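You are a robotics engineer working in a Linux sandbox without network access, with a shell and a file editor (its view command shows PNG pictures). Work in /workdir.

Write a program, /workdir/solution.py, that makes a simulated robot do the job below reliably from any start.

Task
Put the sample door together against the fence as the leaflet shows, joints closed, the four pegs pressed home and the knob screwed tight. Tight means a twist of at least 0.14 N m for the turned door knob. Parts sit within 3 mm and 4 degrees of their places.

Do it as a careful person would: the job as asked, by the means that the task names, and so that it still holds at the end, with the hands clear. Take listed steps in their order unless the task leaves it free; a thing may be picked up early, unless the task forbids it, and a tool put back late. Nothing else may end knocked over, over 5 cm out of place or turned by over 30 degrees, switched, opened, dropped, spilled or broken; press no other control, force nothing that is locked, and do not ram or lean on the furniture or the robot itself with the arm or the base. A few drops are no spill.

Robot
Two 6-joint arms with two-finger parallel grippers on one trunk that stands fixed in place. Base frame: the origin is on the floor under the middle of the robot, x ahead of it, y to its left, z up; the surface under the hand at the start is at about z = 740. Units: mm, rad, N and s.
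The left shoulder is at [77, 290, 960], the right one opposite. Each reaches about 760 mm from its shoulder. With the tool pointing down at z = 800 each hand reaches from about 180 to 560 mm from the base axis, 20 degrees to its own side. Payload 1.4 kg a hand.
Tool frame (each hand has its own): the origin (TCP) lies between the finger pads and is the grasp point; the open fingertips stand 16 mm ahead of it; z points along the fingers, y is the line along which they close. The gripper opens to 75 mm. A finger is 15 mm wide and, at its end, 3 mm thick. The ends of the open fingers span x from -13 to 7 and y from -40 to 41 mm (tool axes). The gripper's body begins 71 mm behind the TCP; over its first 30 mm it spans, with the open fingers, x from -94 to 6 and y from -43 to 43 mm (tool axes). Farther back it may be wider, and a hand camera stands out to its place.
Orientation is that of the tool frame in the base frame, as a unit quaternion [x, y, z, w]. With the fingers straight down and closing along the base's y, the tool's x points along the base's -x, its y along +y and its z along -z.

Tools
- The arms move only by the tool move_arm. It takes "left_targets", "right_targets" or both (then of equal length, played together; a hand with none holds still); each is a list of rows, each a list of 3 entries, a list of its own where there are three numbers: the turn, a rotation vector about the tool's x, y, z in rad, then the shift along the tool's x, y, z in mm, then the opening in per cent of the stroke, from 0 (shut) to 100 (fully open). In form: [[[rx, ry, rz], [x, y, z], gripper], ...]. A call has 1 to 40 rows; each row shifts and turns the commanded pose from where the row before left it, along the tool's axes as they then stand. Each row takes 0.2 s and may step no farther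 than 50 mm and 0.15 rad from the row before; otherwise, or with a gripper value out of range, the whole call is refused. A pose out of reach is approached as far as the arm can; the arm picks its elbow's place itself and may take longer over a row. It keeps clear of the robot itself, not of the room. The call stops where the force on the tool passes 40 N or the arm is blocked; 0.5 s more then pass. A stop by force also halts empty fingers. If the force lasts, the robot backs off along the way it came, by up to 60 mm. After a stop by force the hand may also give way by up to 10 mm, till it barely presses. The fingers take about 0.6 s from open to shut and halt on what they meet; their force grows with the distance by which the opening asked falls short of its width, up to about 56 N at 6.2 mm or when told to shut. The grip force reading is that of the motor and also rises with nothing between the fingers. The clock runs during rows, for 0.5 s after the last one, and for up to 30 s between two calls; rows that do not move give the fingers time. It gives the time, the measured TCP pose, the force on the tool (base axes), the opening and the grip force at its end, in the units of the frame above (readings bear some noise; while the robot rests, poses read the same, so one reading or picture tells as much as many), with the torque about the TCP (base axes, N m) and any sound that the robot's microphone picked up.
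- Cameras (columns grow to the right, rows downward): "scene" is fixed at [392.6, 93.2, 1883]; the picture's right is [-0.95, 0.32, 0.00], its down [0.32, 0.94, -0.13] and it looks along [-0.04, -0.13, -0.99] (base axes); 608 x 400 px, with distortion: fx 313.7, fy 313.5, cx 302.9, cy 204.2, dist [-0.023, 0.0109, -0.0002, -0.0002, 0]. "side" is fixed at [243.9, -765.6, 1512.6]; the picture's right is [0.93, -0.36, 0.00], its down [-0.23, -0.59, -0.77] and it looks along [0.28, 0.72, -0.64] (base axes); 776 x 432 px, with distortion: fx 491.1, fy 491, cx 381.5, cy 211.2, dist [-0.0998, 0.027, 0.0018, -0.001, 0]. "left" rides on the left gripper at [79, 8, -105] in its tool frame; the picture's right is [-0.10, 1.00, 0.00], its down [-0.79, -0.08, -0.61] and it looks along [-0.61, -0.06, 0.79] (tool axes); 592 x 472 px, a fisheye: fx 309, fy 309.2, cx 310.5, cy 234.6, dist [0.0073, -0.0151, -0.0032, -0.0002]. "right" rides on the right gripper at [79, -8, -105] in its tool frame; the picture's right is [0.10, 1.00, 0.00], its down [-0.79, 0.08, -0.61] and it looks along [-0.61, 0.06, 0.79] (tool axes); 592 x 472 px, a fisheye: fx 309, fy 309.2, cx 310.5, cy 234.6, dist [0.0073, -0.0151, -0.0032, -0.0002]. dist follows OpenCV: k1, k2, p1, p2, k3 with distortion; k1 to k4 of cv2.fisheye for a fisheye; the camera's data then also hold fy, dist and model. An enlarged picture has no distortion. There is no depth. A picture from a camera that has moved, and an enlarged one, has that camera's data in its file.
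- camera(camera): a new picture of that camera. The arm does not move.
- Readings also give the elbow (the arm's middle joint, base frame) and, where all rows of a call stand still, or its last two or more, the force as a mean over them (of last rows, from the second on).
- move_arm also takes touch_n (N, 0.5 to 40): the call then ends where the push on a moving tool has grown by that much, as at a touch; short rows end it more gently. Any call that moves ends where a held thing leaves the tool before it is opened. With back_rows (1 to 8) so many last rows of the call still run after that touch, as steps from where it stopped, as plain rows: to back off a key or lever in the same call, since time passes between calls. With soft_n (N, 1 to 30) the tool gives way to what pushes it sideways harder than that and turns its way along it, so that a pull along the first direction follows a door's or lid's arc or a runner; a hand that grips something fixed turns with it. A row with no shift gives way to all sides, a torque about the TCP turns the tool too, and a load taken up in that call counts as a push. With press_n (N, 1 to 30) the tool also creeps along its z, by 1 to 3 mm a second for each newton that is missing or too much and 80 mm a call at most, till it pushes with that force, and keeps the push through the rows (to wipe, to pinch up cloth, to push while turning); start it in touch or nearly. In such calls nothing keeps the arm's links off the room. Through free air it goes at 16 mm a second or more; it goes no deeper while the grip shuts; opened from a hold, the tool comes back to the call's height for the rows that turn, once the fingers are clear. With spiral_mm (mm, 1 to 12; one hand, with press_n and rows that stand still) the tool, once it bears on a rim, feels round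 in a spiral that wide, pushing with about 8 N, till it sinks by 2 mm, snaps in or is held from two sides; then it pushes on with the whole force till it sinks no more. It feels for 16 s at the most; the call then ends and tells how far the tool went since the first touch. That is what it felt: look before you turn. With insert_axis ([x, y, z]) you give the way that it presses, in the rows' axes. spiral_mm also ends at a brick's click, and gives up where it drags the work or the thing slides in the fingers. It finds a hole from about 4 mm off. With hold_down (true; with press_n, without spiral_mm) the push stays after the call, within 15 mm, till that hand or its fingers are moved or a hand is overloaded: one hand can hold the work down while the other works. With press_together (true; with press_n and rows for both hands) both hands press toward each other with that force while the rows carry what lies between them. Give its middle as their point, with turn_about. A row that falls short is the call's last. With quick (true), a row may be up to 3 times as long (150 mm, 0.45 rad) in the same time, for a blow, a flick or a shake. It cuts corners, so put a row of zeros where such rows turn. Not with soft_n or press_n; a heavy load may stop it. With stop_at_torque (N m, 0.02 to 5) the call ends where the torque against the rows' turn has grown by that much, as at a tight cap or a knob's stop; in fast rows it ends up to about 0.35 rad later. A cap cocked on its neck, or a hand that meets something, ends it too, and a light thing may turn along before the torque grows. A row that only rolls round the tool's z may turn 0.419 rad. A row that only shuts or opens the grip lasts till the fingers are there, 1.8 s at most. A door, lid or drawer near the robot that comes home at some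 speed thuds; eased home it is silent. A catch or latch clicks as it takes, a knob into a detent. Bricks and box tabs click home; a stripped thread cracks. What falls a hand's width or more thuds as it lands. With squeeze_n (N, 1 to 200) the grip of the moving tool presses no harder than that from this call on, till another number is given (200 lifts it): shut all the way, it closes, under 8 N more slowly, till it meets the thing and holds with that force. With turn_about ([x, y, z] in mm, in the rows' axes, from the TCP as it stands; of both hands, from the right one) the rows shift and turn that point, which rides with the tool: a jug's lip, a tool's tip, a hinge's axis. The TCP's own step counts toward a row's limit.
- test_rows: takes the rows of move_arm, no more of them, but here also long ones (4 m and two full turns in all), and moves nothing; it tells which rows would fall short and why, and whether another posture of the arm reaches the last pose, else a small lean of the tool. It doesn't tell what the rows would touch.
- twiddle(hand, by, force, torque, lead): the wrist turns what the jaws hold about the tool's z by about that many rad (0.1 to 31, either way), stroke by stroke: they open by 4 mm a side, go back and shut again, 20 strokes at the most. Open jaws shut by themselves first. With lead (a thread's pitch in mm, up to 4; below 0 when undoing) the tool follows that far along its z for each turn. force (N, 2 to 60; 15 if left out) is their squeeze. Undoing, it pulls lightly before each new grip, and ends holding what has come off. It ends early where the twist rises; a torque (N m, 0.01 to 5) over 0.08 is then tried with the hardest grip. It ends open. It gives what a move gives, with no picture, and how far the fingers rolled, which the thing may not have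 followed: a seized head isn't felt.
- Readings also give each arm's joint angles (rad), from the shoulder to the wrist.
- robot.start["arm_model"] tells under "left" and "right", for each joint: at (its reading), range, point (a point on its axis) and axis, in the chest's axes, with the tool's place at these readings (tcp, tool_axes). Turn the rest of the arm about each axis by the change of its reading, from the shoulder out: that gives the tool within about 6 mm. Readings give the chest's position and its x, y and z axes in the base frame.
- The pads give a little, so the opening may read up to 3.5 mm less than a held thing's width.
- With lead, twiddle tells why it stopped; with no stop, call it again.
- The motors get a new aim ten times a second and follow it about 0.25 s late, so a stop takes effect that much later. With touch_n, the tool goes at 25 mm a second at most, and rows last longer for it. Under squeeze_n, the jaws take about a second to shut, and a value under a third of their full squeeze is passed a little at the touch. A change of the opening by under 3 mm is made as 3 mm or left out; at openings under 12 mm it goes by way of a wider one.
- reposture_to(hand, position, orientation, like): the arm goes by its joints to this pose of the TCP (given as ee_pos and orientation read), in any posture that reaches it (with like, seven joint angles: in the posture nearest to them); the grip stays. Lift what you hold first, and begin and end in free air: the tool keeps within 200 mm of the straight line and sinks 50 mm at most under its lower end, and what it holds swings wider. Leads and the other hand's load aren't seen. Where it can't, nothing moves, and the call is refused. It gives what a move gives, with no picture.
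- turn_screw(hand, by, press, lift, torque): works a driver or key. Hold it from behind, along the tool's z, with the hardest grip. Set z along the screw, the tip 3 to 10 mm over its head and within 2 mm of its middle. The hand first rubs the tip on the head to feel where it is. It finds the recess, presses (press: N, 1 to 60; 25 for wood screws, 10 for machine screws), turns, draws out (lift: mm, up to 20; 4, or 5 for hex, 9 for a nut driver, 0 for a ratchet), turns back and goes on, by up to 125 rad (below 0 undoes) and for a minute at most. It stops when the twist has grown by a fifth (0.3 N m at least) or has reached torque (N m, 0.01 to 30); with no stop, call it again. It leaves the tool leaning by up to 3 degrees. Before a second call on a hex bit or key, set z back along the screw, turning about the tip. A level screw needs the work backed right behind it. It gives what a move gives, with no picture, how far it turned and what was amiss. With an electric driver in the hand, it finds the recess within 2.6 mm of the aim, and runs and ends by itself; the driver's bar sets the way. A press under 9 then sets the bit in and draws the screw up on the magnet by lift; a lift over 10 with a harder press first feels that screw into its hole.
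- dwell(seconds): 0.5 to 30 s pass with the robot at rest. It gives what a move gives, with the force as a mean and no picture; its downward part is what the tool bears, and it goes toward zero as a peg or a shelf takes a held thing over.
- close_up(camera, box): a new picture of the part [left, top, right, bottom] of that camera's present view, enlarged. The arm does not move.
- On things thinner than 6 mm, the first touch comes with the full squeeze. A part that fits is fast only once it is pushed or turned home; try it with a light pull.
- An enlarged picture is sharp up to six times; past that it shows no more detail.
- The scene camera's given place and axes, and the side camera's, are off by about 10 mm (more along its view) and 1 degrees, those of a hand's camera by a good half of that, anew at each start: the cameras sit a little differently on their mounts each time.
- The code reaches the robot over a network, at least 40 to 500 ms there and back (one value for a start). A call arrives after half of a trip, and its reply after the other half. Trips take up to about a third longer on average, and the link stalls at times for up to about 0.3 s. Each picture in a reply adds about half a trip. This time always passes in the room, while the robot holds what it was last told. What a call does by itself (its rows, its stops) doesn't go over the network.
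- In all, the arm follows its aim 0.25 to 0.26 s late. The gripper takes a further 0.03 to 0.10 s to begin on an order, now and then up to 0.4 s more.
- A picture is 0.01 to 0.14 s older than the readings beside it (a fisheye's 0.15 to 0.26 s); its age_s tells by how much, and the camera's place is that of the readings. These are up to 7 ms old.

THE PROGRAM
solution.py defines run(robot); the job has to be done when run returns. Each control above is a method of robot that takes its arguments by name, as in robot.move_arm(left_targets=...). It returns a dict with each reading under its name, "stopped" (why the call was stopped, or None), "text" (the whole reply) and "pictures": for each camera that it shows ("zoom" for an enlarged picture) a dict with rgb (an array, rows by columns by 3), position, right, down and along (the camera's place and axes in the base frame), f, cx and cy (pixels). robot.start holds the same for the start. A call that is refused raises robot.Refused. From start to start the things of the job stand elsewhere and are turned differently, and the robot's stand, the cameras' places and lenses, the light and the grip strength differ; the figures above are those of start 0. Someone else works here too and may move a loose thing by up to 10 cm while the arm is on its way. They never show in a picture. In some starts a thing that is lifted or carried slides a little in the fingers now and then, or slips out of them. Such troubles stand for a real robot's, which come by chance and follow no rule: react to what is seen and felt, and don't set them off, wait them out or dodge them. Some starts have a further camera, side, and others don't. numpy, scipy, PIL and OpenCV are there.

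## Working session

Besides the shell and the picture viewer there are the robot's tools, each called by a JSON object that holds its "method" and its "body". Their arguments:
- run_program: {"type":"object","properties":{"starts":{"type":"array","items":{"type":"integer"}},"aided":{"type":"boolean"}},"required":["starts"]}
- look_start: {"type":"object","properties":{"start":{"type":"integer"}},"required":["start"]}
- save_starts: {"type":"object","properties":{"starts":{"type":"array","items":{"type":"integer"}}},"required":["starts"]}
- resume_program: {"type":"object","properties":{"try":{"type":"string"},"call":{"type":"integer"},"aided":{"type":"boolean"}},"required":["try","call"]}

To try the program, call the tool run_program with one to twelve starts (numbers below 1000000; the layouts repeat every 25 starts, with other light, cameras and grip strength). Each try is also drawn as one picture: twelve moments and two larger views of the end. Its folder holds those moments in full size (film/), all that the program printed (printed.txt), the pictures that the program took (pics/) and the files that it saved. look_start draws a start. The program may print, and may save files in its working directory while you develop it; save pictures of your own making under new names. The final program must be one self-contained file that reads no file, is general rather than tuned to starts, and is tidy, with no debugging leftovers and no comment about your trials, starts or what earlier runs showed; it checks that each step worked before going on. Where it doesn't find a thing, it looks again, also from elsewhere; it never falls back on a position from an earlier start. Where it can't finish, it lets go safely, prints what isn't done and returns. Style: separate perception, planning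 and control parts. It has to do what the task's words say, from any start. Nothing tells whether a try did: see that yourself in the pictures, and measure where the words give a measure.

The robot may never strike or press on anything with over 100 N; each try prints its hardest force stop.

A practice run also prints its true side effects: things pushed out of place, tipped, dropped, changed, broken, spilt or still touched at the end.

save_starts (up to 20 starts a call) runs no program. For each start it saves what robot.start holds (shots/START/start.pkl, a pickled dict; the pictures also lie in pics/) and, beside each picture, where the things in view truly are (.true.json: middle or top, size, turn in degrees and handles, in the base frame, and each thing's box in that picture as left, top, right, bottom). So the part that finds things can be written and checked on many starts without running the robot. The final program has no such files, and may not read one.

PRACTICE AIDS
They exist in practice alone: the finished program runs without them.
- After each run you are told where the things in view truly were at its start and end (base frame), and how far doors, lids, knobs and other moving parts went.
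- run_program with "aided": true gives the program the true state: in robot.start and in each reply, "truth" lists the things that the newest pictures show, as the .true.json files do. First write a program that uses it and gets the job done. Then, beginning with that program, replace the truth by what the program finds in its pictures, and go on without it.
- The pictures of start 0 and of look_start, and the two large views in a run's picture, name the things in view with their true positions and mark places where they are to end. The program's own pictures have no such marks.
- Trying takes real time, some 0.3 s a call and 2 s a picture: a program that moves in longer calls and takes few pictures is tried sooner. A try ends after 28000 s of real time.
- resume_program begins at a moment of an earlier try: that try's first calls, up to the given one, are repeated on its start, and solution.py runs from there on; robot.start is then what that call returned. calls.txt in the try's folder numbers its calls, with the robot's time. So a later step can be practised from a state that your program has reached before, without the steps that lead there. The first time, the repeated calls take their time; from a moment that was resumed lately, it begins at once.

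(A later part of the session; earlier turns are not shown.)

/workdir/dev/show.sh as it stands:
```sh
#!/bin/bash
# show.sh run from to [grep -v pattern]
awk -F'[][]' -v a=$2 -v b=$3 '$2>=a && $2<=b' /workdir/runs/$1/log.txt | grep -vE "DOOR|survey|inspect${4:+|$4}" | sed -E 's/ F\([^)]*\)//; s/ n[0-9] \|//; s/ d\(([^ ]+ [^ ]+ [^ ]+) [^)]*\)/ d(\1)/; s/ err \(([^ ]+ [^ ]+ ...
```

{"method": "run_program", "body": {"starts": [108,112,104,207,210,216,217,218,220,221,222,224], "aided": true}}

```text
start 108: the program ran to its end; ended at 1474 s after 830 calls; force stops 0; side effects: none; picture: runs/039_start108/film.png
truly, at the start (base frame, mm): tongued stile middle [394.0, -375.0, 771.0], turned 90.0 degrees; tenoned rail middle [550.0, -285.0, 766.0], turned -90.0 degrees; tenoned rail middle [550.0, -360.0, 766.0], turned -90.0 degrees; tongued board middle [352.0, -65.0, 763.0], turned -73.0 degrees; tongued board middle [474.0, 225.0, 766.0], turned -90.0 degrees; tongued board middle [548.0, 225.0, 766.0], turned -90.0 degrees; tongued board middle [622.0, 225.0, 766.0], turned -90.0 degrees; walnut peg middle [515.0, -455.0, 776.0], turned 0.0 degrees; walnut peg middle [553.0, -455.0, 776.0], turned 0.0 degrees; walnut peg middle [591.0, -455.0, 776.0], turned 0.0 degrees; walnut peg middle [629.0, -455.0, 776.0], turned 0.0 degrees; turned door knob middle [472.0, -463.0, 771.0], turned 116.0 degrees; sample door kit board middle [510.0, -80.0, 755.0], turned -90.0 degrees; grooved stile middle [622.0, -80.0, 766.0], turned -90.0 degrees
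truly, at the end (base frame, mm): tongued stile middle [443.0, -79.0, 771.0], turned 90.0 degrees; tenoned rail middle [531.0, 32.0, 766.0], turned 90.0 degrees; tenoned rail middle [531.0, -190.0, 766.0], turned -90.0 degrees; tongued board middle [588.0, -79.0, 766.0], turned -90.0 degrees; tongued board middle [552.0, -79.0, 766.0], turned -90.0 degrees; tongued board middle [516.0, -79.0, 766.0], turned -90.0 degrees; tongued board middle [480.0, -79.0, 766.0], turned -90.0 degrees; walnut peg middle [617.0, -189.0, 777.0], turned 26.0 degrees; walnut peg middle [617.0, 31.0, 777.0], turned 112.0 degrees; walnut peg middle [446.0, -189.0, 777.0], turned 30.0 degrees; walnut peg middle [446.0, 31.0, 777.0], turned 54.0 degrees; turned door knob middle [440.0, -79.0, 789.0], turned -84.0 degrees
While laying board 3: the left arm stopped short: stopped in row 9 (left hand): the held thing left the tool; the commanded pose is now the measured one.
While laying board 4: the left arm stopped short: stopped in row 6 (left hand): the held thing left the tool; the commanded pose is now the measured one.
While laying board 4: the left arm can't reach [ 79. 265.  47.].
The door is finished.
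real 1988 s, cpu 157 s, looks 194

start 112: the program ran to its end; ended at 1712 s after 852 calls; force stops 0; side effects: none; picture: runs/039_start112/film.png
truly, at the start (base frame, mm): tongued stile middle [348.0, -283.0, 767.0], turned -79.0 degrees; tenoned rail middle [550.0, -135.0, 766.0], turned -90.0 degrees; tenoned rail middle [550.0, -210.0, 766.0], turned -90.0 degrees; tongued board middle [400.0, 375.0, 766.0], turned -90.0 degrees; tongued board middle [453.0, 413.0, 766.0], turned -90.0 degrees; tongued board middle [548.0, 375.0, 766.0], turned -90.0 degrees; tongued board middle [622.0, 375.0, 766.0], turned -90.0 degrees; walnut peg middle [515.0, -305.0, 776.0], turned 0.0 degrees; walnut peg middle [553.0, -305.0, 776.0], turned 0.0 degrees; walnut peg middle [591.0, -305.0, 776.0], turned 0.0 degrees; walnut peg middle [629.0, -305.0, 776.0], turned 0.0 degrees; turned door knob middle [483.0, -267.0, 771.0], turned -60.0 degrees; sample door kit board middle [510.0, 70.0, 755.0], turned -90.0 degrees; grooved stile middle [622.0, 70.0, 766.0], turned -90.0 degrees
truly, at the end (base frame, mm): tongued stile middle [442.0, 74.0, 771.0], turned 90.0 degrees; tenoned rail middle [531.0, 183.0, 766.0], turned 89.0 degrees; tenoned rail middle [531.0, -39.0, 766.0], turned -91.0 degrees; tongued board middle [587.0, 71.0, 766.0], turned -90.0 degrees; tongued board middle [551.0, 71.0, 766.0], turned -90.0 degrees; tongued board middle [515.0, 72.0, 766.0], turned -90.0 degrees; tongued board middle [479.0, 73.0, 766.0], turned -90.0 degrees; walnut peg middle [617.0, -40.0, 777.0], turned 30.0 degrees; walnut peg middle [617.0, 180.0, 777.0], turned 67.0 degrees; walnut peg middle [445.0, -36.0, 777.0], turned 39.0 degrees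; walnut peg middle [445.0, 184.0, 777.0], turned 116.0 degrees; turned door knob middle [439.0, 74.0, 789.0], turned 118.0 degrees
The door is finished.
real 2221 s, cpu 161 s, looks 199

start 104: the program ran to its end; ended at 1496 s after 688 calls; force stops 0; side effects: none; picture: runs/039_start104/film.png
truly, at the start (base frame, mm): tongued stile middle [387.0, -305.0, 771.0], turned 86.0 degrees; tenoned rail middle [550.0, -185.0, 766.0], turned -90.0 degrees; tenoned rail middle [563.0, -274.0, 766.0], turned -106.0 degrees; tongued board middle [400.0, 325.0, 766.0], turned -90.0 degrees; tongued board middle [474.0, 325.0, 766.0], turned -90.0 degrees; tongued board middle [548.0, 325.0, 766.0], turned -90.0 degrees; tongued board middle [622.0, 325.0, 766.0], turned -90.0 degrees; walnut peg middle [515.0, -355.0, 776.0], turned 0.0 degrees; walnut peg middle [553.0, -355.0, 776.0], turned 0.0 degrees; walnut peg middle [591.0, -355.0, 776.0], turned 0.0 degrees; walnut peg middle [629.0, -355.0, 776.0], turned 0.0 degrees; turned door knob middle [481.0, -354.0, 771.0], turned -86.0 degrees
truly, at the end (base frame, mm): tongued stile middle [442.0, 17.0, 771.0], turned 90.0 degrees; tenoned rail middle [531.0, -93.0, 766.0], turned -89.0 degrees; tenoned rail middle [531.0, 129.0, 766.0], turned 91.0 degrees; tongued board middle [587.0, 18.0, 766.0], turned -90.0 degrees; tongued board middle [551.0, 18.0, 766.0], turned -90.0 degrees; tongued board middle [515.0, 18.0, 766.0], turned -90.0 degrees; tongued board middle [479.0, 17.0, 766.0], turned -90.0 degrees; walnut peg middle [617.0, 129.0, 777.0], turned 107.0 degrees; walnut peg middle [446.0, -93.0, 777.0], turned 39.0 degrees; walnut peg middle [446.0, 127.0, 777.0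], turned 60.0 degrees; turned door knob middle [440.0, 17.0, 789.0], turned 73.0 degrees
The door is finished.
real 1952 s, cpu 116 s, looks 156

start 207: the program ran to its end; ended at 3966 s after 2596 calls; force stops 0; side effects: none; picture: runs/039_start207/film.png
truly, at the start (base frame, mm): tongued stile middle [394.0, -375.0, 771.0], turned 90.0 degrees; tenoned rail middle [550.0, -285.0, 766.0], turned -90.0 degrees; tenoned rail middle [550.0, -360.0, 766.0], turned -90.0 degrees; tongued board middle [370.0, 223.0, 766.0], turned -107.0 degrees; tongued board middle [474.0, 225.0, 766.0], turned -90.0 degrees; tongued board middle [548.0, 225.0, 766.0], turned -90.0 degrees; tongued board middle [622.0, 225.0, 766.0], turned -90.0 degrees; walnut peg middle [515.0, -455.0, 776.0], turned 0.0 degrees; walnut peg middle [553.0, -455.0, 776.0], turned 0.0 degrees; walnut peg middle [591.0, -455.0, 776.0], turned 0.0 degrees; walnut peg middle [629.0, -455.0, 776.0], turned 0.0 degrees; turned door knob middle [493.0, -492.0, 771.0], turned 75.0 degrees; sample door kit board middle [510.0, -80.0, 755.0], turned -90.0 degrees; grooved stile middle [622.0, -80.0, 766.0], turned -90.0 degrees
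truly, at the end (base frame, mm): tongued stile middle [443.0, -79.0, 771.0], turned 90.0 degrees; tenoned rail middle [531.0, 32.0, 766.0], turned 90.0 degrees; tenoned rail middle [531.0, -190.0, 766.0], turned -90.0 degrees; tongued board middle [588.0, -79.0, 766.0], turned -90.0 degrees; tongued board middle [552.0, -79.0, 766.0], turned -90.0 degrees; tongued board middle [516.0, -79.0, 766.0], turned -90.0 degrees; tongued board middle [480.0, -79.0, 766.0], turned -90.0 degrees; walnut peg middle [617.0, -189.0, 777.0], turned 31.0 degrees; walnut peg middle [492.0, -230.0, 775.0], turned 24.0 degrees; walnut peg middle [591.0, -455.0, 776.0], turned 0.0 degrees; walnut peg middle [629.0, -455.0, 776.0], turned 0.0 degrees; turned door knob middle [493.0, -492.0, 771.0], turned 75.0 degrees
While laying board 4: no hand can push the board.
While laying board 4: no hand can push the board.
While pressing peg 2 home: the peg doesn't stay where it is seen.
While pressing peg 2 home: the peg doesn't stay where it is seen.
While pressing peg 2 home: the peg doesn't stay where it is seen.
While pressing peg 2 home: the peg doesn't stay where it is seen.
While pressing peg 2 home: the peg doesn't stay where it is seen.
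While pressing peg 2 home: the peg doesn't stay where it is seen.
While pressing peg 2 home: the peg doesn't stay where it is seen.
While pressing peg 2 home: the peg doesn't stay where it is seen.
While pressing peg 2 home: the peg doesn't stay where it is seen.
Not done: pressing peg 2 home and the steps after it.
real 5130 s, cpu 554 s, looks 819

start 210: the program ran to its end; ended at 465 s after 262 calls; force stops 0; side effects: none; picture: runs/039_start210/film.png
truly, at the start (base frame, mm): tongued stile middle [389.0, -381.0, 771.0], turned 88.0 degrees; tenoned rail middle [550.0, -235.0, 766.0], turned -90.0 degrees; tenoned rail middle [550.0, -310.0, 766.0], turned -90.0 degrees; tongued board middle [400.0, 275.0, 766.0], turned -90.0 degrees; tongued board middle [474.0, 275.0, 766.0], turned -90.0 degrees; tongued board middle [548.0, 275.0, 766.0], turned -90.0 degrees; tongued board middle [622.0, 275.0, 766.0], turned -90.0 degrees; walnut peg middle [515.0, -405.0, 776.0], turned 0.0 degrees; walnut peg middle [553.0, -405.0, 776.0], turned 0.0 degrees; walnut peg middle [591.0, -405.0, 776.0], turned 0.0 degrees; walnut peg middle [629.0, -405.0, 776.0], turned 0.0 degrees; turned door knob middle [468.0, -443.0, 771.0], turned -87.0 degrees; sample door kit board middle [510.0, -30.0, 755.0], turned -90.0 degrees; grooved stile middle [622.0, -30.0, 766.0], turned -90.0 degrees
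truly, at the end (base frame, mm): tongued stile middle [389.0, -381.0, 771.0], turned 87.0 degrees; tenoned rail middle [500.0, 79.0, 766.0], turned 91.0 degrees; tenoned rail middle [531.0, -142.0, 766.0], turned -89.0 degrees; tongued board middle [400.0, 275.0, 766.0], turned -90.0 degrees; tongued board middle [474.0, 275.0, 766.0], turned -90.0 degrees; tongued board middle [548.0, 275.0, 766.0], turned -90.0 degrees; tongued board middle [622.0, 275.0, 766.0], turned -90.0 degrees; walnut peg middle [515.0, -405.0, 776.0], turned 0.0 degrees; walnut peg middle [553.0, -405.0, 776.0], turned 0.0 degrees; walnut peg middle [591.0, -405.0, 776.0], turned 0.0 degrees; walnut peg middle [629.0, -405.0, 776.0], turned 0.0 degrees; turned door knob middle [468.0, -443.0, 771.0], turned -87.0 degrees
Not done: pushing the left rail home and the steps after it.
real 647 s, cpu 64 s, looks 65

start 216: the program ran to its end; ended at 1506 s after 791 calls; force stops 0; side effects: none; picture: runs/039_start216/film.png
truly, at the start (base frame, mm): tongued stile middle [319.0, -358.0, 771.0], turned -90.0 degrees; tenoned rail middle [500.0, -235.0, 766.0], turned -90.0 degrees; tenoned rail middle [529.0, -315.0, 766.0], turned 102.0 degrees; tongued board middle [316.0, 284.0, 766.0], turned -65.0 degrees; tongued board middle [419.0, 366.0, 766.0], turned 88.0 degrees; tongued board middle [498.0, 275.0, 766.0], turned -90.0 degrees; tongued board middle [572.0, 275.0, 766.0], turned -90.0 degrees; walnut peg middle [465.0, -405.0, 776.0], turned 0.0 degrees; walnut peg middle [503.0, -405.0, 776.0], turned 0.0 degrees; walnut peg middle [541.0, -405.0, 776.0], turned 0.0 degrees; walnut peg middle [579.0, -405.0, 776.0], turned 0.0 degrees; turned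 door knob middle [391.0, -376.0, 771.0], turned -142.0 degrees; sample door kit board middle [460.0, -30.0, 755.0], turned -90.0 degrees; grooved stile middle [572.0, -30.0, 766.0], turned -90.0 degrees
truly, at the end (base frame, mm): tongued stile middle [393.0, -31.0, 771.0], turned 90.0 degrees; tenoned rail middle [481.0, -142.0, 766.0], turned -90.0 degrees; tenoned rail middle [481.0, 80.0, 766.0], turned 90.0 degrees; tongued board middle [538.0, -31.0, 766.0], turned -90.0 degrees; tongued board middle [502.0, -31.0, 766.0], turned -90.0 degrees; tongued board middle [466.0, -31.0, 766.0], turned -90.0 degrees; tongued board middle [430.0, -32.0, 766.0], turned -90.0 degrees; walnut peg middle [567.0, -141.0, 777.0], turned 33.0 degrees; walnut peg middle [567.0, 79.0, 777.0], turned 53.0 degrees; walnut peg middle [396.0, -141.0, 777.0], turned 40.0 degrees; walnut peg middle [396.0, 79.0, 777.0], turned 63.0 degrees; turned door knob middle [390.0, -31.0, 789.0], turned 19.0 degrees
While laying board 4: the board isn't where it was.
The door is finished.
real 2120 s, cpu 145 s, looks 184

start 217: the program ran to its end; ended at 991 s after 592 calls; force stops 0; side effects: none; picture: runs/039_start217/film.png
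truly, at the start (base frame, mm): tongued stile middle [394.0, -375.0, 771.0], turned 90.0 degrees; tenoned rail middle [550.0, -285.0, 766.0], turned -90.0 degrees; tenoned rail middle [550.0, -360.0, 766.0], turned -90.0 degrees; tongued board middle [400.0, 225.0, 766.0], turned -90.0 degrees; tongued board middle [474.0, 225.0, 766.0], turned -90.0 degrees; tongued board middle [548.0, 225.0, 766.0], turned -90.0 degrees; tongued board middle [622.0, 225.0, 766.0], turned -90.0 degrees; walnut peg middle [515.0, -455.0, 776.0], turned 0.0 degrees; walnut peg middle [553.0, -455.0, 776.0], turned 0.0 degrees; walnut peg middle [591.0, -455.0, 776.0], turned 0.0 degrees; walnut peg middle [629.0, -455.0, 776.0], turned 0.0 degrees; turned door knob middle [475.0, -420.0, 771.0], turned 118.0 degrees; sample door kit board middle [510.0, -80.0, 755.0], turned -90.0 degrees; grooved stile middle [622.0, -80.0, 766.0], turned -90.0 degrees
truly, at the end (base frame, mm): tongued stile middle [416.0, -76.0, 771.0], turned 90.0 degrees; tenoned rail middle [531.0, 31.0, 766.0], turned 90.0 degrees; tenoned rail middle [531.0, -191.0, 766.0], turned -90.0 degrees; tongued board middle [588.0, -79.0, 766.0], turned -90.0 degrees; tongued board middle [552.0, -79.0, 766.0], turned -90.0 degrees; tongued board middle [516.0, -79.0, 766.0], turned -90.0 degrees; tongued board middle [480.0, -79.0, 766.0], turned -90.0 degrees; walnut peg middle [515.0, -455.0, 776.0], turned 0.0 degrees; walnut peg middle [553.0, -455.0, 776.0], turned 0.0 degrees; walnut peg middle [591.0, -455.0, 776.0], turned 0.0 degrees; walnut peg middle [629.0, -455.0, 776.0], turned 0.0 degrees; turned door knob middle [475.0, -420.0, 771.0], turned 118.0 degrees
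While laying board 4: the left arm stopped short: stopped in row 6 (left hand): the held thing left the tool; the commanded pose is now the measured one.
While laying board 4: the left arm stopped short: stopped in row 6 (left hand): the held thing left the tool; the commanded pose is now the measured one.
While laying board 4: the board has slipped out of the left hand.
Not done: pushing the tongued stile home and the steps after it.
real 1414 s, cpu 134 s, looks 158

start 218: the program ran to its end; ended at 1833 s after 891 calls; force stops 0; side effects: none; picture: runs/039_start218/film.png
truly, at the start (base frame, mm): tongued stile middle [394.0, -275.0, 771.0], turned 90.0 degrees; tenoned rail middle [550.0, -185.0, 766.0], turned -90.0 degrees; tenoned rail middle [550.0, -260.0, 766.0], turned -90.0 degrees; tongued board middle [387.0, 402.0, 766.0], turned 90.0 degrees; tongued board middle [474.0, 325.0, 766.0], turned -90.0 degrees; tongued board middle [548.0, 325.0, 766.0], turned -90.0 degrees; tongued board middle [622.0, 325.0, 766.0], turned -90.0 degrees; walnut peg middle [515.0, -355.0, 776.0], turned 0.0 degrees; walnut peg middle [553.0, -355.0, 776.0], turned 0.0 degrees; walnut peg middle [591.0, -355.0, 776.0], turned 0.0 degrees; walnut peg middle [629.0, -355.0, 776.0], turned 0.0 degrees; turned door knob middle [467.0, -364.0, 771.0], turned 6.0 degrees; sample door kit board middle [510.0, 20.0, 755.0], turned -90.0 degrees; grooved stile middle [622.0, 20.0, 766.0], turned -90.0 degrees
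truly, at the end (base frame, mm): tongued stile middle [443.0, 21.0, 771.0], turned 90.0 degrees; tenoned rail middle [531.0, 131.0, 766.0], turned 90.0 degrees; tenoned rail middle [531.0, -91.0, 766.0], turned -90.0 degrees; tongued board middle [588.0, 20.0, 766.0], turned -90.0 degrees; tongued board middle [552.0, 20.0, 766.0], turned -90.0 degrees; tongued board middle [516.0, 21.0, 766.0], turned -90.0 degrees; tongued board middle [480.0, 21.0, 766.0], turned -90.0 degrees; walnut peg middle [617.0, 129.0, 777.0], turned 91.0 degrees; walnut peg middle [446.0, -89.0, 777.0], turned 40.0 degrees; walnut peg middle [446.0, 131.0, 777.0], turned 64.0 degrees; turned door knob middle [440.0, 21.0, 789.0], turned 170.0 degrees
The door is finished.
real 2403 s, cpu 147 s, looks 212

start 220: the program ran to its end; ended at 2234 s after 992 calls; force stops 0; side effects: none; picture: runs/039_start220/film.png
truly, at the start (base frame, mm): tongued stile middle [344.0, -325.0, 771.0], turned 90.0 degrees; tenoned rail middle [500.0, -235.0, 766.0], turned -90.0 degrees; tenoned rail middle [500.0, -310.0, 766.0], turned -90.0 degrees; tongued board middle [350.0, 275.0, 766.0], turned -90.0 degrees; tongued board middle [424.0, 275.0, 766.0], turned -90.0 degrees; tongued board middle [498.0, 275.0, 766.0], turned -90.0 degrees; tongued board middle [572.0, 275.0, 766.0], turned -90.0 degrees; walnut peg middle [465.0, -405.0, 776.0], turned 0.0 degrees; walnut peg middle [503.0, -405.0, 776.0], turned 0.0 degrees; walnut peg middle [541.0, -405.0, 776.0], turned 0.0 degrees; walnut peg middle [579.0, -405.0, 776.0], turned 0.0 degrees; turned door knob middle [414.0, -421.0, 771.0], turned 41.0 degrees; sample door kit board middle [460.0, -30.0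, 755.0], turned -90.0 degrees; grooved stile middle [572.0, -30.0, 766.0], turned -90.0 degrees
truly, at the end (base frame, mm): tongued stile middle [343.0, -330.0, 771.0], turned 91.0 degrees; tenoned rail middle [513.0, -52.0, 766.0], turned 1.0 degrees; tenoned rail middle [289.0, -52.0, 765.0], turned -178.0 degrees; tongued board middle [402.0, -97.0, 766.0], turned -175.0 degrees; tongued board middle [478.0, -238.0, 766.0], turned 0.0 degrees; tongued board middle [498.0, 275.0, 766.0], turned -90.0 degrees; tongued board middle [572.0, 275.0, 766.0], turned -90.0 degrees; walnut peg middle [466.0, -405.0, 776.0], turned 1.0 degrees; walnut peg middle [503.0, -405.0, 776.0], turned 15.0 degrees; walnut peg middle [541.0, -405.0, 776.0], turned 0.0 degrees; walnut peg middle [579.0, -405.0, 776.0], turned 0.0 degrees; turned door knob middle [414.0, -421.0, 771.0], turned 41.0 degrees
board out of the way: the kit doesn't show as expected in the right camera.
While clearing the rail out of the way: the right hand is held back by [  1.  -0. -17.] mm.
While clearing the board out of the way: the kit doesn't show as expected in the right camera.
While clearing the board out of the way: the right hand is held back by [-15.  -1. -20.] mm.
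While clearing the grooved stile out of the way: the fingers missed the grooved stile.
While clearing the grooved stile out of the way: the grooved stile is stuck.
While clearing the rail out of the way: the right hand is held back by [ -9.   1. -18.] mm.
While clearing the rail out of the way: the right hand is held back by [23.  5. -1.] mm.
While laying the grooved stile: the fingers missed the grooved stile.
While laying the grooved stile: the fingers missed the grooved stile.
While laying the grooved stile: the grooved stile is stuck.
While laying the grooved stile: the kit doesn't show as expected in the right camera.
While laying the grooved stile: the kit doesn't show as expected in the right camera.
While laying the grooved stile: the kit doesn't show as expected in the right camera.
While laying the grooved stile: the kit doesn't show as expected in the right camera.
While laying the grooved stile: the right hand is held back by [5. 1. 0.] mm.
While clearing the rail out of the way: no hand can take the rail.
While clearing the rail out of the way: the kit doesn't show as expected in the right camera.
While clearing the grooved stile out of the way: the right hand is held back by [ -1.  -3. -13.] mm.
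While clearing the grooved stile out of the way: the right hand is held back by [  0.  -1. -17.] mm.
While clearing the grooved stile out of the way: the right hand is held back by [  0.  -0. -16.] mm.
While clearing the grooved stile out of the way: the right hand is held back by [  0.   0. -15.] mm.
While clearing the grooved stile out of the way: the right hand is held back by [  0.   1. -13.] mm.
While clearing the grooved stile out of the way: the right hand is held back by [ -0.  -2. -14.] mm.
While clearing the grooved stile out of the way: the right hand is held back by [ -0.  -1. -14.] mm.
While clearing the grooved stile out of the way: the right hand is held back by [  0.  -1. -15.] mm.
While clearing the grooved stile out of the way: the right hand is held back by [-1.  0. -9.] mm.
Not done: clearing the grooved stile out of the way and the steps after it.
real 2984 s, cpu 473 s, looks 172

start 221: the program ran to its end; ended at 196 s after 127 calls; force stops 0; side effects: none; picture: runs/039_start221/film.png
truly, at the start (base frame, mm): tongued stile middle [394.0, -375.0, 771.0], turned 90.0 degrees; tenoned rail middle [550.0, -285.0, 766.0], turned -90.0 degrees; tenoned rail middle [550.0, -360.0, 766.0], turned -90.0 degrees; tongued board middle [400.0, 225.0, 766.0], turned -90.0 degrees; tongued board middle [474.0, 225.0, 766.0], turned -90.0 degrees; tongued board middle [548.0, 225.0, 766.0], turned -90.0 degrees; tongued board middle [622.0, 225.0, 766.0], turned -90.0 degrees; walnut peg middle [515.0, -455.0, 776.0], turned 0.0 degrees; walnut peg middle [553.0, -455.0, 776.0], turned 0.0 degrees; walnut peg middle [591.0, -455.0, 776.0], turned 0.0 degrees; walnut peg middle [629.0, -455.0, 776.0], turned 0.0 degrees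; turned door knob middle [460.0, -455.0, 771.0], turned 0.0 degrees
truly, at the end (base frame, mm): tongued stile middle [394.0, -375.0, 771.0], turned 90.0 degrees; tenoned rail middle [428.0, -52.0, 766.0], turned 0.0 degrees; tenoned rail middle [531.0, -191.0, 766.0], turned -90.0 degrees; tongued board middle [400.0, 225.0, 766.0], turned -90.0 degrees; tongued board middle [474.0, 225.0, 766.0], turned -90.0 degrees; tongued board middle [548.0, 225.0, 766.0], turned -90.0 degrees; tongued board middle [622.0, 225.0, 766.0], turned -90.0 degrees; walnut peg middle [515.0, -455.0, 776.0], turned 0.0 degrees; walnut peg middle [553.0, -455.0, 776.0], turned 0.0 degrees; walnut peg middle [591.0, -455.0, 776.0], turned 0.0 degrees; walnut peg middle [629.0, -455.0, 776.0], turned 0.0 degrees; turned door knob middle [460.0, -455.0, 771.0], turned 0.0 degrees
While laying the left rail: the left arm can't reach [-45.  90. 147.].
While laying the left rail: the left arm can't reach [-45.  90. 147.].
While laying the left rail: the left arm can't reach [-45.  90. 147.].
While laying the left rail: the left arm can't reach [-45.  90. 147.].
While laying the left rail: the left arm can't reach [-45.  90. 147.].
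While laying the left rail: the left arm can't reach [-45.  90. 147.].
While laying the left rail: the left arm can't reach [-45.  90. 147.].
While laying the left rail: the left arm can't reach [-45.  90. 147.].
While laying the left rail: the left arm can't reach [-45.  90. 147.].
Not done: laying the left rail and the steps after it.
real 324 s, cpu 49 s, looks 19

start 222: the program ran to its end; ended at 1476 s after 738 calls; force stops 0; side effects: none; picture: runs/039_start222/film.png
truly, at the start (base frame, mm): tongued stile middle [394.0, -275.0, 771.0], turned 90.0 degrees; tenoned rail middle [550.0, -185.0, 766.0], turned -90.0 degrees; tenoned rail middle [553.0, -293.0, 766.0], turned -85.0 degrees; tongued board middle [368.0, 268.0, 766.0], turned 119.0 degrees; tongued board middle [474.0, 325.0, 766.0], turned -90.0 degrees; tongued board middle [548.0, 325.0, 766.0], turned -90.0 degrees; tongued board middle [622.0, 325.0, 766.0], turned -90.0 degrees; walnut peg middle [515.0, -355.0, 776.0], turned 0.0 degrees; walnut peg middle [553.0, -355.0, 776.0], turned 0.0 degrees; walnut peg middle [591.0, -355.0, 776.0], turned 0.0 degrees; walnut peg middle [629.0, -355.0, 776.0], turned 0.0 degrees; turned door knob middle [460.0, -355.0, 771.0], turned 0.0 degrees; sample door kit board middle [510.0, 20.0, 755.0], turned -90.0 degrees; grooved stile middle [622.0, 20.0, 766.0], turned -90.0 degrees
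truly, at the end (base frame, mm): tongued stile middle [443.0, 22.0, 771.0], turned 90.0 degrees; tenoned rail middle [531.0, 132.0, 766.0], turned 90.0 degrees; tenoned rail middle [531.0, -90.0, 766.0], turned -90.0 degrees; tongued board middle [516.0, 22.0, 766.0], turned -90.0 degrees; tongued board middle [588.0, 21.0, 766.0], turned -90.0 degrees; tongued board middle [552.0, 22.0, 766.0], turned -90.0 degrees; tongued board middle [480.0, 22.0, 766.0], turned -90.0 degrees; walnut peg middle [617.0, 131.0, 777.0], turned 108.0 degrees; walnut peg middle [446.0, -88.0, 777.0], turned 39.0 degrees; walnut peg middle [446.0, 132.0, 777.0], turned 60.0 degrees; turned door knob middle [440.0, 22.0, 789.0], turned 154.0 degrees
The door is finished.
real 2013 s, cpu 135 s, looks 168

start 224: the program ran to its end; ended at 198 s after 134 calls; force stops 0; side effects: none; picture: runs/039_start224/film.png
truly, at the start (base frame, mm): tongued stile middle [394.0, -375.0, 771.0], turned 90.0 degrees; tenoned rail middle [550.0, -285.0, 766.0], turned -90.0 degrees; tenoned rail middle [550.0, -360.0, 766.0], turned -90.0 degrees; tongued board middle [377.0, 305.0, 766.0], turned 89.0 degrees; tongued board middle [444.0, 258.0, 766.0], turned -92.0 degrees; tongued board middle [548.0, 225.0, 766.0], turned -90.0 degrees; tongued board middle [622.0, 225.0, 766.0], turned -90.0 degrees; walnut peg middle [515.0, -455.0, 776.0], turned 0.0 degrees; walnut peg middle [553.0, -455.0, 776.0], turned 0.0 degrees; walnut peg middle [591.0, -455.0, 776.0], turned 0.0 degrees; walnut peg middle [629.0, -455.0, 776.0], turned 0.0 degrees; turned door knob middle [453.0, -475.0, 771.0], turned 15.0 degrees; sample door kit board middle [510.0, -80.0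, 755.0], turned -90.0 degrees; grooved stile middle [622.0, -80.0, 766.0], turned -90.0 degrees
truly, at the end (base frame, mm): tongued stile middle [394.0, -375.0, 771.0], turned 90.0 degrees; tenoned rail middle [431.0, -49.0, 766.0], turned 0.0 degrees; tenoned rail middle [531.0, -191.0, 766.0], turned -90.0 degrees; tongued board middle [378.0, 305.0, 766.0], turned 89.0 degrees; tongued board middle [444.0, 258.0, 766.0], turned -92.0 degrees; tongued board middle [548.0, 225.0, 766.0], turned -90.0 degrees; tongued board middle [622.0, 225.0, 766.0], turned -90.0 degrees; walnut peg middle [515.0, -455.0, 776.0], turned 0.0 degrees; walnut peg middle [553.0, -455.0, 776.0], turned 0.0 degrees; walnut peg middle [591.0, -455.0, 776.0], turned 0.0 degrees; walnut peg middle [629.0, -455.0, 776.0], turned 0.0 degrees; turned door knob middle [453.0, -475.0, 771.0], turned 15.0 degrees
While laying the left rail: the left arm can't reach [-45.  90. 147.].
While laying the left rail: the left arm can't reach [-45.  90. 147.].
While laying the left rail: the left arm can't reach [-45.  90. 147.].
While laying the left rail: the left arm can't reach [-45.  90. 147.].
While laying the left rail: the left arm can't reach [-45.  90. 147.].
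While laying the left rail: the left arm can't reach [-45.  90. 147.].
While laying the left rail: the left arm can't reach [-45.  90. 147.].
While laying the left rail: the left arm can't reach [-45.  90. 147.].
While laying the left rail: the left arm can't reach [-45.  90. 147.].
Not done: laying the left rail and the steps after it.
real 330 s, cpu 52 s, looks 21
```

```bash
cd /workdir; grep "=====" runs/039_start210/log.txt | cut -c1-60 | tr '\n' ';'; echo; n=$(grep "===== pushing the left" runs/039_start210/log.txt | head -1 | sed 's/].*//;s/\[//'); W=175 dev/show.sh 039_start210 $((n-12)) $((n+38)) "fetch|swing"
```

```text
[36] ===== pushing the right rail home t=79 real=179;[46] ===== laying the left rail t=97 real=203;[101] ===== pushing the left rail home t=200 real=333;[112] ===== pushing the left rail home t=220 real=355;[122] ===== pushing the left rail home t=235 real=373;[146] ===== pushing the left rail home t=270 real=414;[156] ===== pushing the left rail home t=288 real=433;[165] ===== pushing the left rail home t=302 real=447;[211] ===== pushing the left rail home t=374 real=549;[223] ===== pushing the left rail home t=394 real=573;[233] ===== pushing the left rail home t=409 real=588;
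[89] look #27 l (-16.3 109.3 71.2 -0.9 19.8) sh 0.70/2156 d(0.7 1.3 0.3) rail (-13.3 109.2 51 179.2 0.5) 0.77/180 T(0.2 -0.2 0 179 1)
[90] line (-14.2 111.5 44.1 -0.2 20.2) e(0.1 -1.3 1) load (-11.2 112.8 23 -180 0.4)
[91] line (-14.2 111.5 25.6 -0.2 20.2) e(-0.4 0.6 1.2) load (-10.6 110.7 4.3 -179.8 0.3)
[92] look #28 l (-12.7 112 25.2 0.1 20.2) sh 0.61/1617 d(1.1 1.1 0.7) rail (-9.4 111.9 5.2 -179.8 0.2) 0.84/197 T(0.4 -0.9 -0.2 -180 0)
[95] settle 3x left (-0.2 -0.1 -1.3 0.1 0 0.3)
[96] look #29 l (-12.9 111.3 24.7 -0.5 20.2) sh 0.62/1595 d(0 -0.4 0) rail (-9.6 111 4.7 179.6 0.3) 0.84/197 T(0.6 -0.1 -0.7 -180 0)
[97] dip 5.3 -> (-11.2 111.7 0.7 179.6 0.4)
[98] dip 1.3 -> (-11.2 111.7 0.7 179.6 0.4)
[100] line (-14.3 111.9 68.3 -0.5 19.7) e(-0.7 -0.4 -0.1)
[101] look #30 l (-13.4 112.1 67.6 -0.3 20) sh 0.71/2441 d(0.2 -0.2 -0.7) rail (-11.1 112 0 179.5 0) 0.88/205 T(0.1 0 0 -180 0)
[101] ===== pushing the left rail home t=200 real=333
[103] look #31 l (-128.3 115.3 67 -0.4 27.9) sh 0.65/3620 d(-2.4 2.1 -3.1) rail (-11.1 111.8 0 179.6 0) 0.84/236 T(0.1 0.2 0 -180 0)
[105] line (-128.9 111.7 21.7 -0.4 28) e(2.1 -0.1 0.6)
[106] settle 1x left (-0.8 0 -0.5 -0.1 0.6 -0.2)
[107] line (-112.9 111.2 21.7 -0.3 28) e(3.4 1.9 0.7)
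[108] line (-90.8 110.3 21.7 0 28) e(23.5 0.1 0.4)
[109] line (-114.5 110.3 21.7 0 28) e(-1 -3 1.2) f(3 -0 -0)
[110] line (-119.7 113.4 25.7 -0.1 28) e(-3.5 0.7 -1)
[111] line (-116.2 112.7 68.2 -0.2 28.2) e(-1.5 1 -1.7)
[112] look #32 l (-114.8 111.7 69.5 -0.3 28.4) sh 0.64/3595 d(-0.1 0.1 -0.4) rail (0.4 112.2 0 178.2 0) 0.81/168 T(0.6 -0.2 0 178 0)
[112] ===== pushing the left rail home t=220 real=355
[114] look #33 l (-117.3 113.4 68.2 -2.1 28.4) sh 0.64/3593 d(-0.1 -0.2 0.2) rail (0.3 112.1 0 178.2 0) 0.84/177 T(0.7 -0.1 0 178 0)
[116] line (-117.5 114.7 21.7 -1.8 28) e(0.1 1.4 -1)
[117] settle 1x left (-1.1 0.2 -1.1 0.7 -0.2 0.4)
[118] line (-101.5 112.4 21.7 -0.9 28) e(13.3 -2.6 1)
[119] line (-114.5 112.4 21.7 -0.9 28) e(-2.6 -3.9 0.7) f(8 -0 -0)
[120] line (-118 116.5 25.7 -1 28) e(-1 0.2 1.3)
[121] line (-117 116.3 68.2 -1 28.3) e(-0.4 0.1 -1)
[122] look #34 l (-116.4 116.7 68.9 -0.9 28.6) sh 0.64/3551 d(0.2 0.5 -0.2) rail (0.2 112.7 0 178.1 0) 0.78/154 T(0.8 -0.7 0 178 0)
[122] ===== pushing the left rail home t=235 real=373
[124] look #35 l (-2.7 110.1 71.3 -2.3 20.4) sh 0.70/2271 d(0.7 1 0.3) rail (0.2 112.7 0 178 0) 0.91/179 T(0.8 -0.7 0 178 0)
[126] line (-2.7 112.8 42.3 -2 20) e(0.6 0.5 0.1)
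[127] look #36 l (-2.9 112.4 42.3 -2.2 20) sh 0.72/2030 d(0.4 0.1 0.2) rail (0.2 112.6 0 178 0) 0.87/209 T(0.8 -0.6 0 178 0)
[128] line (-2.7 112.7 20.3 -2 20) e(-0.3 0.2 -0.5)
[130] look #37 l (-2.1 113.1 20.3 -1.9 20) sh 0.62/1464 d(0.3 0.6 0.2) rail (0.3 112.9 0.2 178 0.2) 0.85/184 T(0.8 0.1 -0.2 178 0)
[130] pick rail opening 37.2 force 60.4
[131] line (-2.7 113 20.9 0 19.8) e(-1 0 0.1) load (0.7 112.9 0.6 179.7 0.3)
[132] line (-13.4 113 20.9 0 19.8) e(-3.2 -1.2 0.1) load (-7.7 114.1 0.6 -179.7 0.4)
[133] line (-10.2 114.2 40.8 0.3 20.2) e(1.5 -0.6 3.4) load (-9.3 114.8 17.2 -179.7 0.2)
[134] line (-11.6 114.9 71.3 0.3 19.8) e(0.9 -0.6 3.2) load (-10.2 115.5 48 -179.6 0.3)
[136] look #38 l (-14.5 110.3 70.4 0.1 19.5) sh 0.69/2116 d(-1.1 -1.7 -0.6) rail (-12.4 110.3 50.3 -179.9 0.5) 0.80/175 T(0.3 -0.3 -0.3 -180 1)
[137] line (-13.3 111.4 44.1 0 19.9) e(1.4 0.5 -0.2) load (-12.5 110.9 24.2 -180 0.3)
[138] line (-13.3 111.4 25.6 0 19.9) e(2.1 0.2 1) load (-13.2 111.2 4.5 -179.9 0.3)
[139] look #39 l (-15.3 110.6 24.8 0 19.7) sh 0.61/1627 d(0.1 -0.6 0.2) rail (-12.9 110.5 4.6 179.9 0.2) 0.84/195 T(0.9 -0.5 -0.6 -180 0)
```

```bash
cd /workdir; grep "DOOR" runs/039_start210/log.txt | cut -c1-230 | sed 's/-0\.0/0/g; s/\.0\([ )]\)/\1/g'; python3 -c "
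import cv2,numpy as np
a=cv2.imread('runs/039_start210/v037.jpg'); b=cv2.imread('runs/039_start210/v032.jpg')
cv2.imwrite('/tmp/m.jpg',np.hstack([a[150:560,100:800],b[150:560,100:800]]))"
```

```text
[36] DOOR groov(112.1 0.5 0 0 0)T(-0.1 -0.5 0 0 0) rail(-10.6 -110.6 0 0.2 0)T(0.6 -0.4 0 0 0)
[46] DOOR groov(112.3 0.6 0 0 0)T(-0.3 -0.6 0 0 0) rail(21 -110.7 0 0.1 0)T(0 -0.3 0 0 0)
[101] DOOR groov(112.3 0.4 0 0.1 0)T(-0.3 -0.4 0 0 0) rail(21 -110.7 0 0.1 0)T(0 -0.3 0 0 0) rail(-11.1 112 0 179.5 0)T(0.1 0 0 -180 0)
[112] DOOR groov(112.6 0.4 0 0.1 0)T(0.4 -0.4 0 0 0) rail(21.3 -111.1 0 0.3 0)T(-0.3 0.1 0 0 0) rail(0.4 112.2 0 178.2 0)T(0.6 -0.2 0 178 0)
[122] DOOR groov(112.7 0.3 0 0.1 0)T(0.3 -0.3 0 0 0) rail(21.3 -111.5 0 0.3 0)T(-0.3 0.5 0 0 0) rail(0.2 112.7 0 178.1 0)T(0.8 -0.7 0 178 0)
[146] DOOR groov(110.6 0.5 0 0.9 0)T(-0.6 0.5 0 1 0) rail(20.9 -110.7 0 0.3 0)T(0.1 -0.3 0 0 0) rail(-10.3 110.8 0 -180 0)T(0.3 -0.8 0 -180 0)
[156] DOOR groov(111.9 0.5 0 0.3 0)T(1.1 0.5 0 0 0) rail(20.9 -111 0 0.6 0)T(0.1 0 0 0 0) rail(0.2 113.1 0 177.8 0)T(0.8 -0.1 0 178 0)
[165] DOOR groov(112.4 0.6 0 0.2 0)T(0.6 0.4 0 0 0) rail(20.8 -111.1 0 0.6 0)T(0.2 0.1 0 0 0) rail(0 112.8 0 177.7 0)T(1 0.2 0 178 0)
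[211] DOOR groov(108.3 -0.4 0 0.3 0)T(2.7 0.4 0 1 0) rail(20.8 -112.1 0 1 0)T(0.2 0.1 0 1 0) rail(-10.3 108.4 0 -179.9 0)T(0.3 -0.4 0 -180 0)
[223] DOOR groov(111.3 -0.2 0 0.3 0)T(1.7 0.2 0 0 0) rail(21.2 -112.2 0 1.2 0)T(-0.2 0.2 0 1 0) rail(-0.1 107.1 0 -179.6 0)T(0.1 -0.1 0 -179 0)
[233] DOOR groov(112 -0.1 0 0.2 0)T(1 0.1 0 0 0) rail(21.4 -112.4 0 1.2 0)T(-0.4 0.4 0 1 0) rail(0.2 110.1 0 179.3 0)T(-0.2 -0.1 0 179 0)
```

View /tmp/m.jpg

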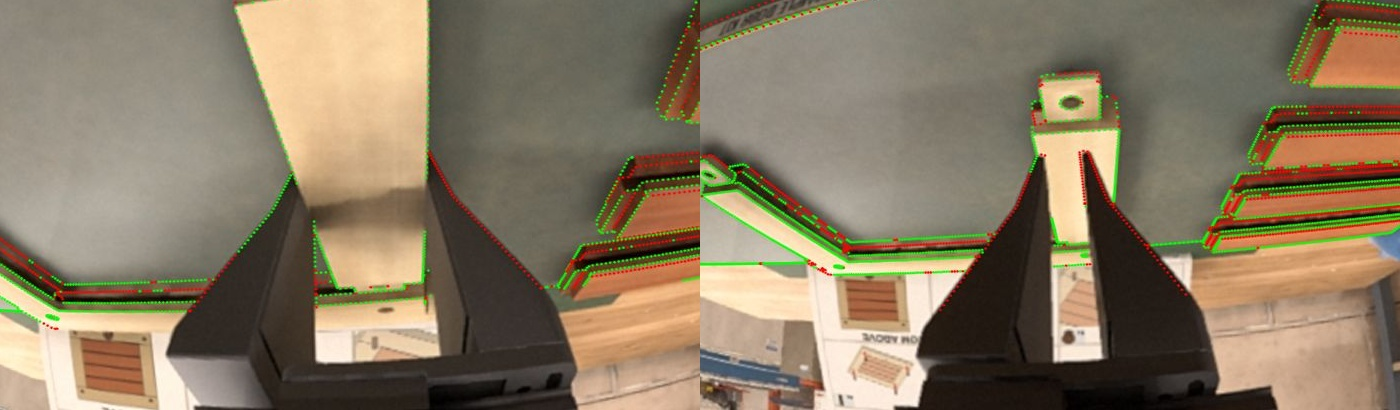

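```bash
cd /workdir; R=039_start217; grep -A1 "DOOR" runs/$R/log.txt | awk '/DOOR/{d=$0} /=====/{print d " >>" $3,$4,$5,$6}' | tail -17 | sed -E 's/board\([^)]*\)T\([^)]*\) //g; s/board\([^)]*\)T\([^)]*\)//g; s/-0\.0/0/g; s/\.0([ )])/\1/g; s/ 0 0\)/)/g; s/DOOR //' | cut -c1-230
```

```text
[167] groov(113.3 1 0 0.1 0)T(-0.3 -1 0) rail(21.5 -110.4 0 0.4 0)T(-0.5 -0.6 0) rail(20.9 112.9 0 179.8 0)T(0.1 -0.9 0 -180 0) >>laying board 2 t=313
[191] groov(113 1 0)T(0 -1 0) rail(21.3 -110.9 0 0.4 0)T(-0.3 -0.1 0) rail(20.9 113 0 179.8 0)T(0.1 -1 0 -180 0) >>pushing board 2 home
[209] groov(113.2 1 0 0.1 0)T(-0.2 -1 0) rail(21.5 -111.2 0 0.4 0)T(-0.5 0.2 0) rail(20.9 112.9 0 179.4 0)T(0.1 -0.9 0 -180 0) >>laying board 3 t=391
[230] groov(113 1 0)T(0 -1 0) rail(21.4 -111.2 0 0.4 0)T(-0.4 0.2 0) rail(20.6 112.9 0 179.5 0)T(0.4 -0.9 0 -180 0) >>pushing board 3 home
[250] groov(113.3 1 0 0.1 0)T(-0.3 -1 0) rail(21.6 -111.4 0 0.5 0)T(-0.6 -0.6 0 1 0) rail(21.3 112.8 0 179.4 0)T(-0.3 -0.8 0 -180 0) >>laying board 4 t=460
[342] groov(113 0.7 0 0.1 0)T(0 -0.7 0) rail(21.2 -111.6 0 0.6 0)T(-0.2 -0.4 0 1 0) rail(20.7 112.3 0 179.7 0)T(0.3 -0.3 0 -180 0) >>pushing board 4 home
[356] groov(113.5 0.7 0 -0.1 0)T(-0.5 -0.7 0) rail(21 -111.9 0 1 0)T(0 -0.1 0 1 0) rail(20.9 112.7 0 179.6 0)T(0.1 -0.7 0 -180 0) >>squaring the rails for
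[367] groov(113.4 0.8 0 -0.2 0)T(-1.4 -0.8 0) rail(21.1 -110.2 0 -0.6 0)T(-0.1 0.2 0) rail(21 112.6 0 179.3 0)T(0 -0.6 0 -180 0) >>laying the tongued stile
[389] groov(113.2 0.8 0 -0.2 0)T(-1.2 -0.8 0) rail(21.1 -110.2 0 -0.6 0)T(-0.1 0.2 0) rail(20.9 112.1 0 179.4 0)T(0.1 -0.1 0 -180 0) tongu(-110.5 3.5 0 -0.1 0)T(1 1.5 -0.5) >>pushing the tongued stile
[411] groov(113.6 0.9 0 -0.2 0)T(-0.6 -0.9 0) rail(21 -110.4 0 -0.1 0)T(0 -0.6 0) rail(21.1 111.9 0 179.5 0)T(-0.1 0.1 0 -180 0) tongu(-96.5 3.7 0)T(0 -0.7 -0.5) >>pushing the tongued stile
[432] groov(113 0.8 0)T(0 -0.8 0) rail(20.4 -110.1 0)T(0.6 -0.9 0) rail(20.4 112.8 0 179.6 0)T(0.6 -0.8 0 -180 0) tongu(-97.4 5.3 0)T(0.9 -2.3 -0.5) >>pushing the tongued stile
[452] groov(113.7 0.9 0 0.1 0)T(-0.7 -0.9 0) rail(21.3 -110.4 0 0.1 0)T(-0.3 -0.6 0) rail(21.5 112.6 0 179.6 0)T(-0.5 -0.6 0 -180 0) tongu(-96.3 5.1 0)T(-0.2 -2.1 -0.5) >>pushing the tongued stile
[481] groov(112.7 1 0 -0.2 0)T(0.3 -1 0) rail(21.3 -110.4 0 0.1 0)T(-0.3 -0.6 0) rail(21 112 0 179.8 0)T(0 0 0 -180 0) tongu(-112 3.8 0 0.4 0)T(1.5 -0.8 -0.5) >>pushing the tongued stile
[505] groov(113.4 1 0 -0.3 0)T(-0.4 -1 0) rail(21.1 -110.5 0 0.1 0)T(-0.1 -0.5 0) rail(21.2 112.1 0 179.6 0)T(-0.2 -0.1 0 -180 0) tongu(-96.4 4.5 0)T(-0.1 -0.5 -0.5) >>pushing the tongued stile
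[524] groov(113.2 1 0 -0.1 0)T(-0.2 -1 0) rail(20.4 -110.2 0 0.1 0)T(0.6 -0.8 0) rail(20.4 112.9 0 179.7 0)T(0.6 -1.9 0 -180 0) tongu(-97.5 5.7 0)T(1 -2.7 -0.5) >>pushing the tongued stile
[543] groov(113.6 1 0 0.1 0)T(-0.6 -1 0) rail(21.2 -110.7 0 0.2 0)T(-0.2 -0.3 0) rail(21.3 112.5 0 179.7 0)T(-0.3 -1.5 0 -180 0) tongu(-96.3 5.2 0)T(-0.2 -2.2 -0.5) >>pushing the tongued stile
[567] groov(112.8 0.9 0 -0.1 0)T(0.2 -0.9 0) rail(21.2 -110.7 0 0.2 0)T(-0.2 -0.3 0) rail(20.9 111.7 0 179.9 0)T(0.1 -0.7 0 -180 0) tongu(-111.6 3.7 0 -0.2 0)T(1.1 1.3 -0.5) >>pushing the tongued stile
```

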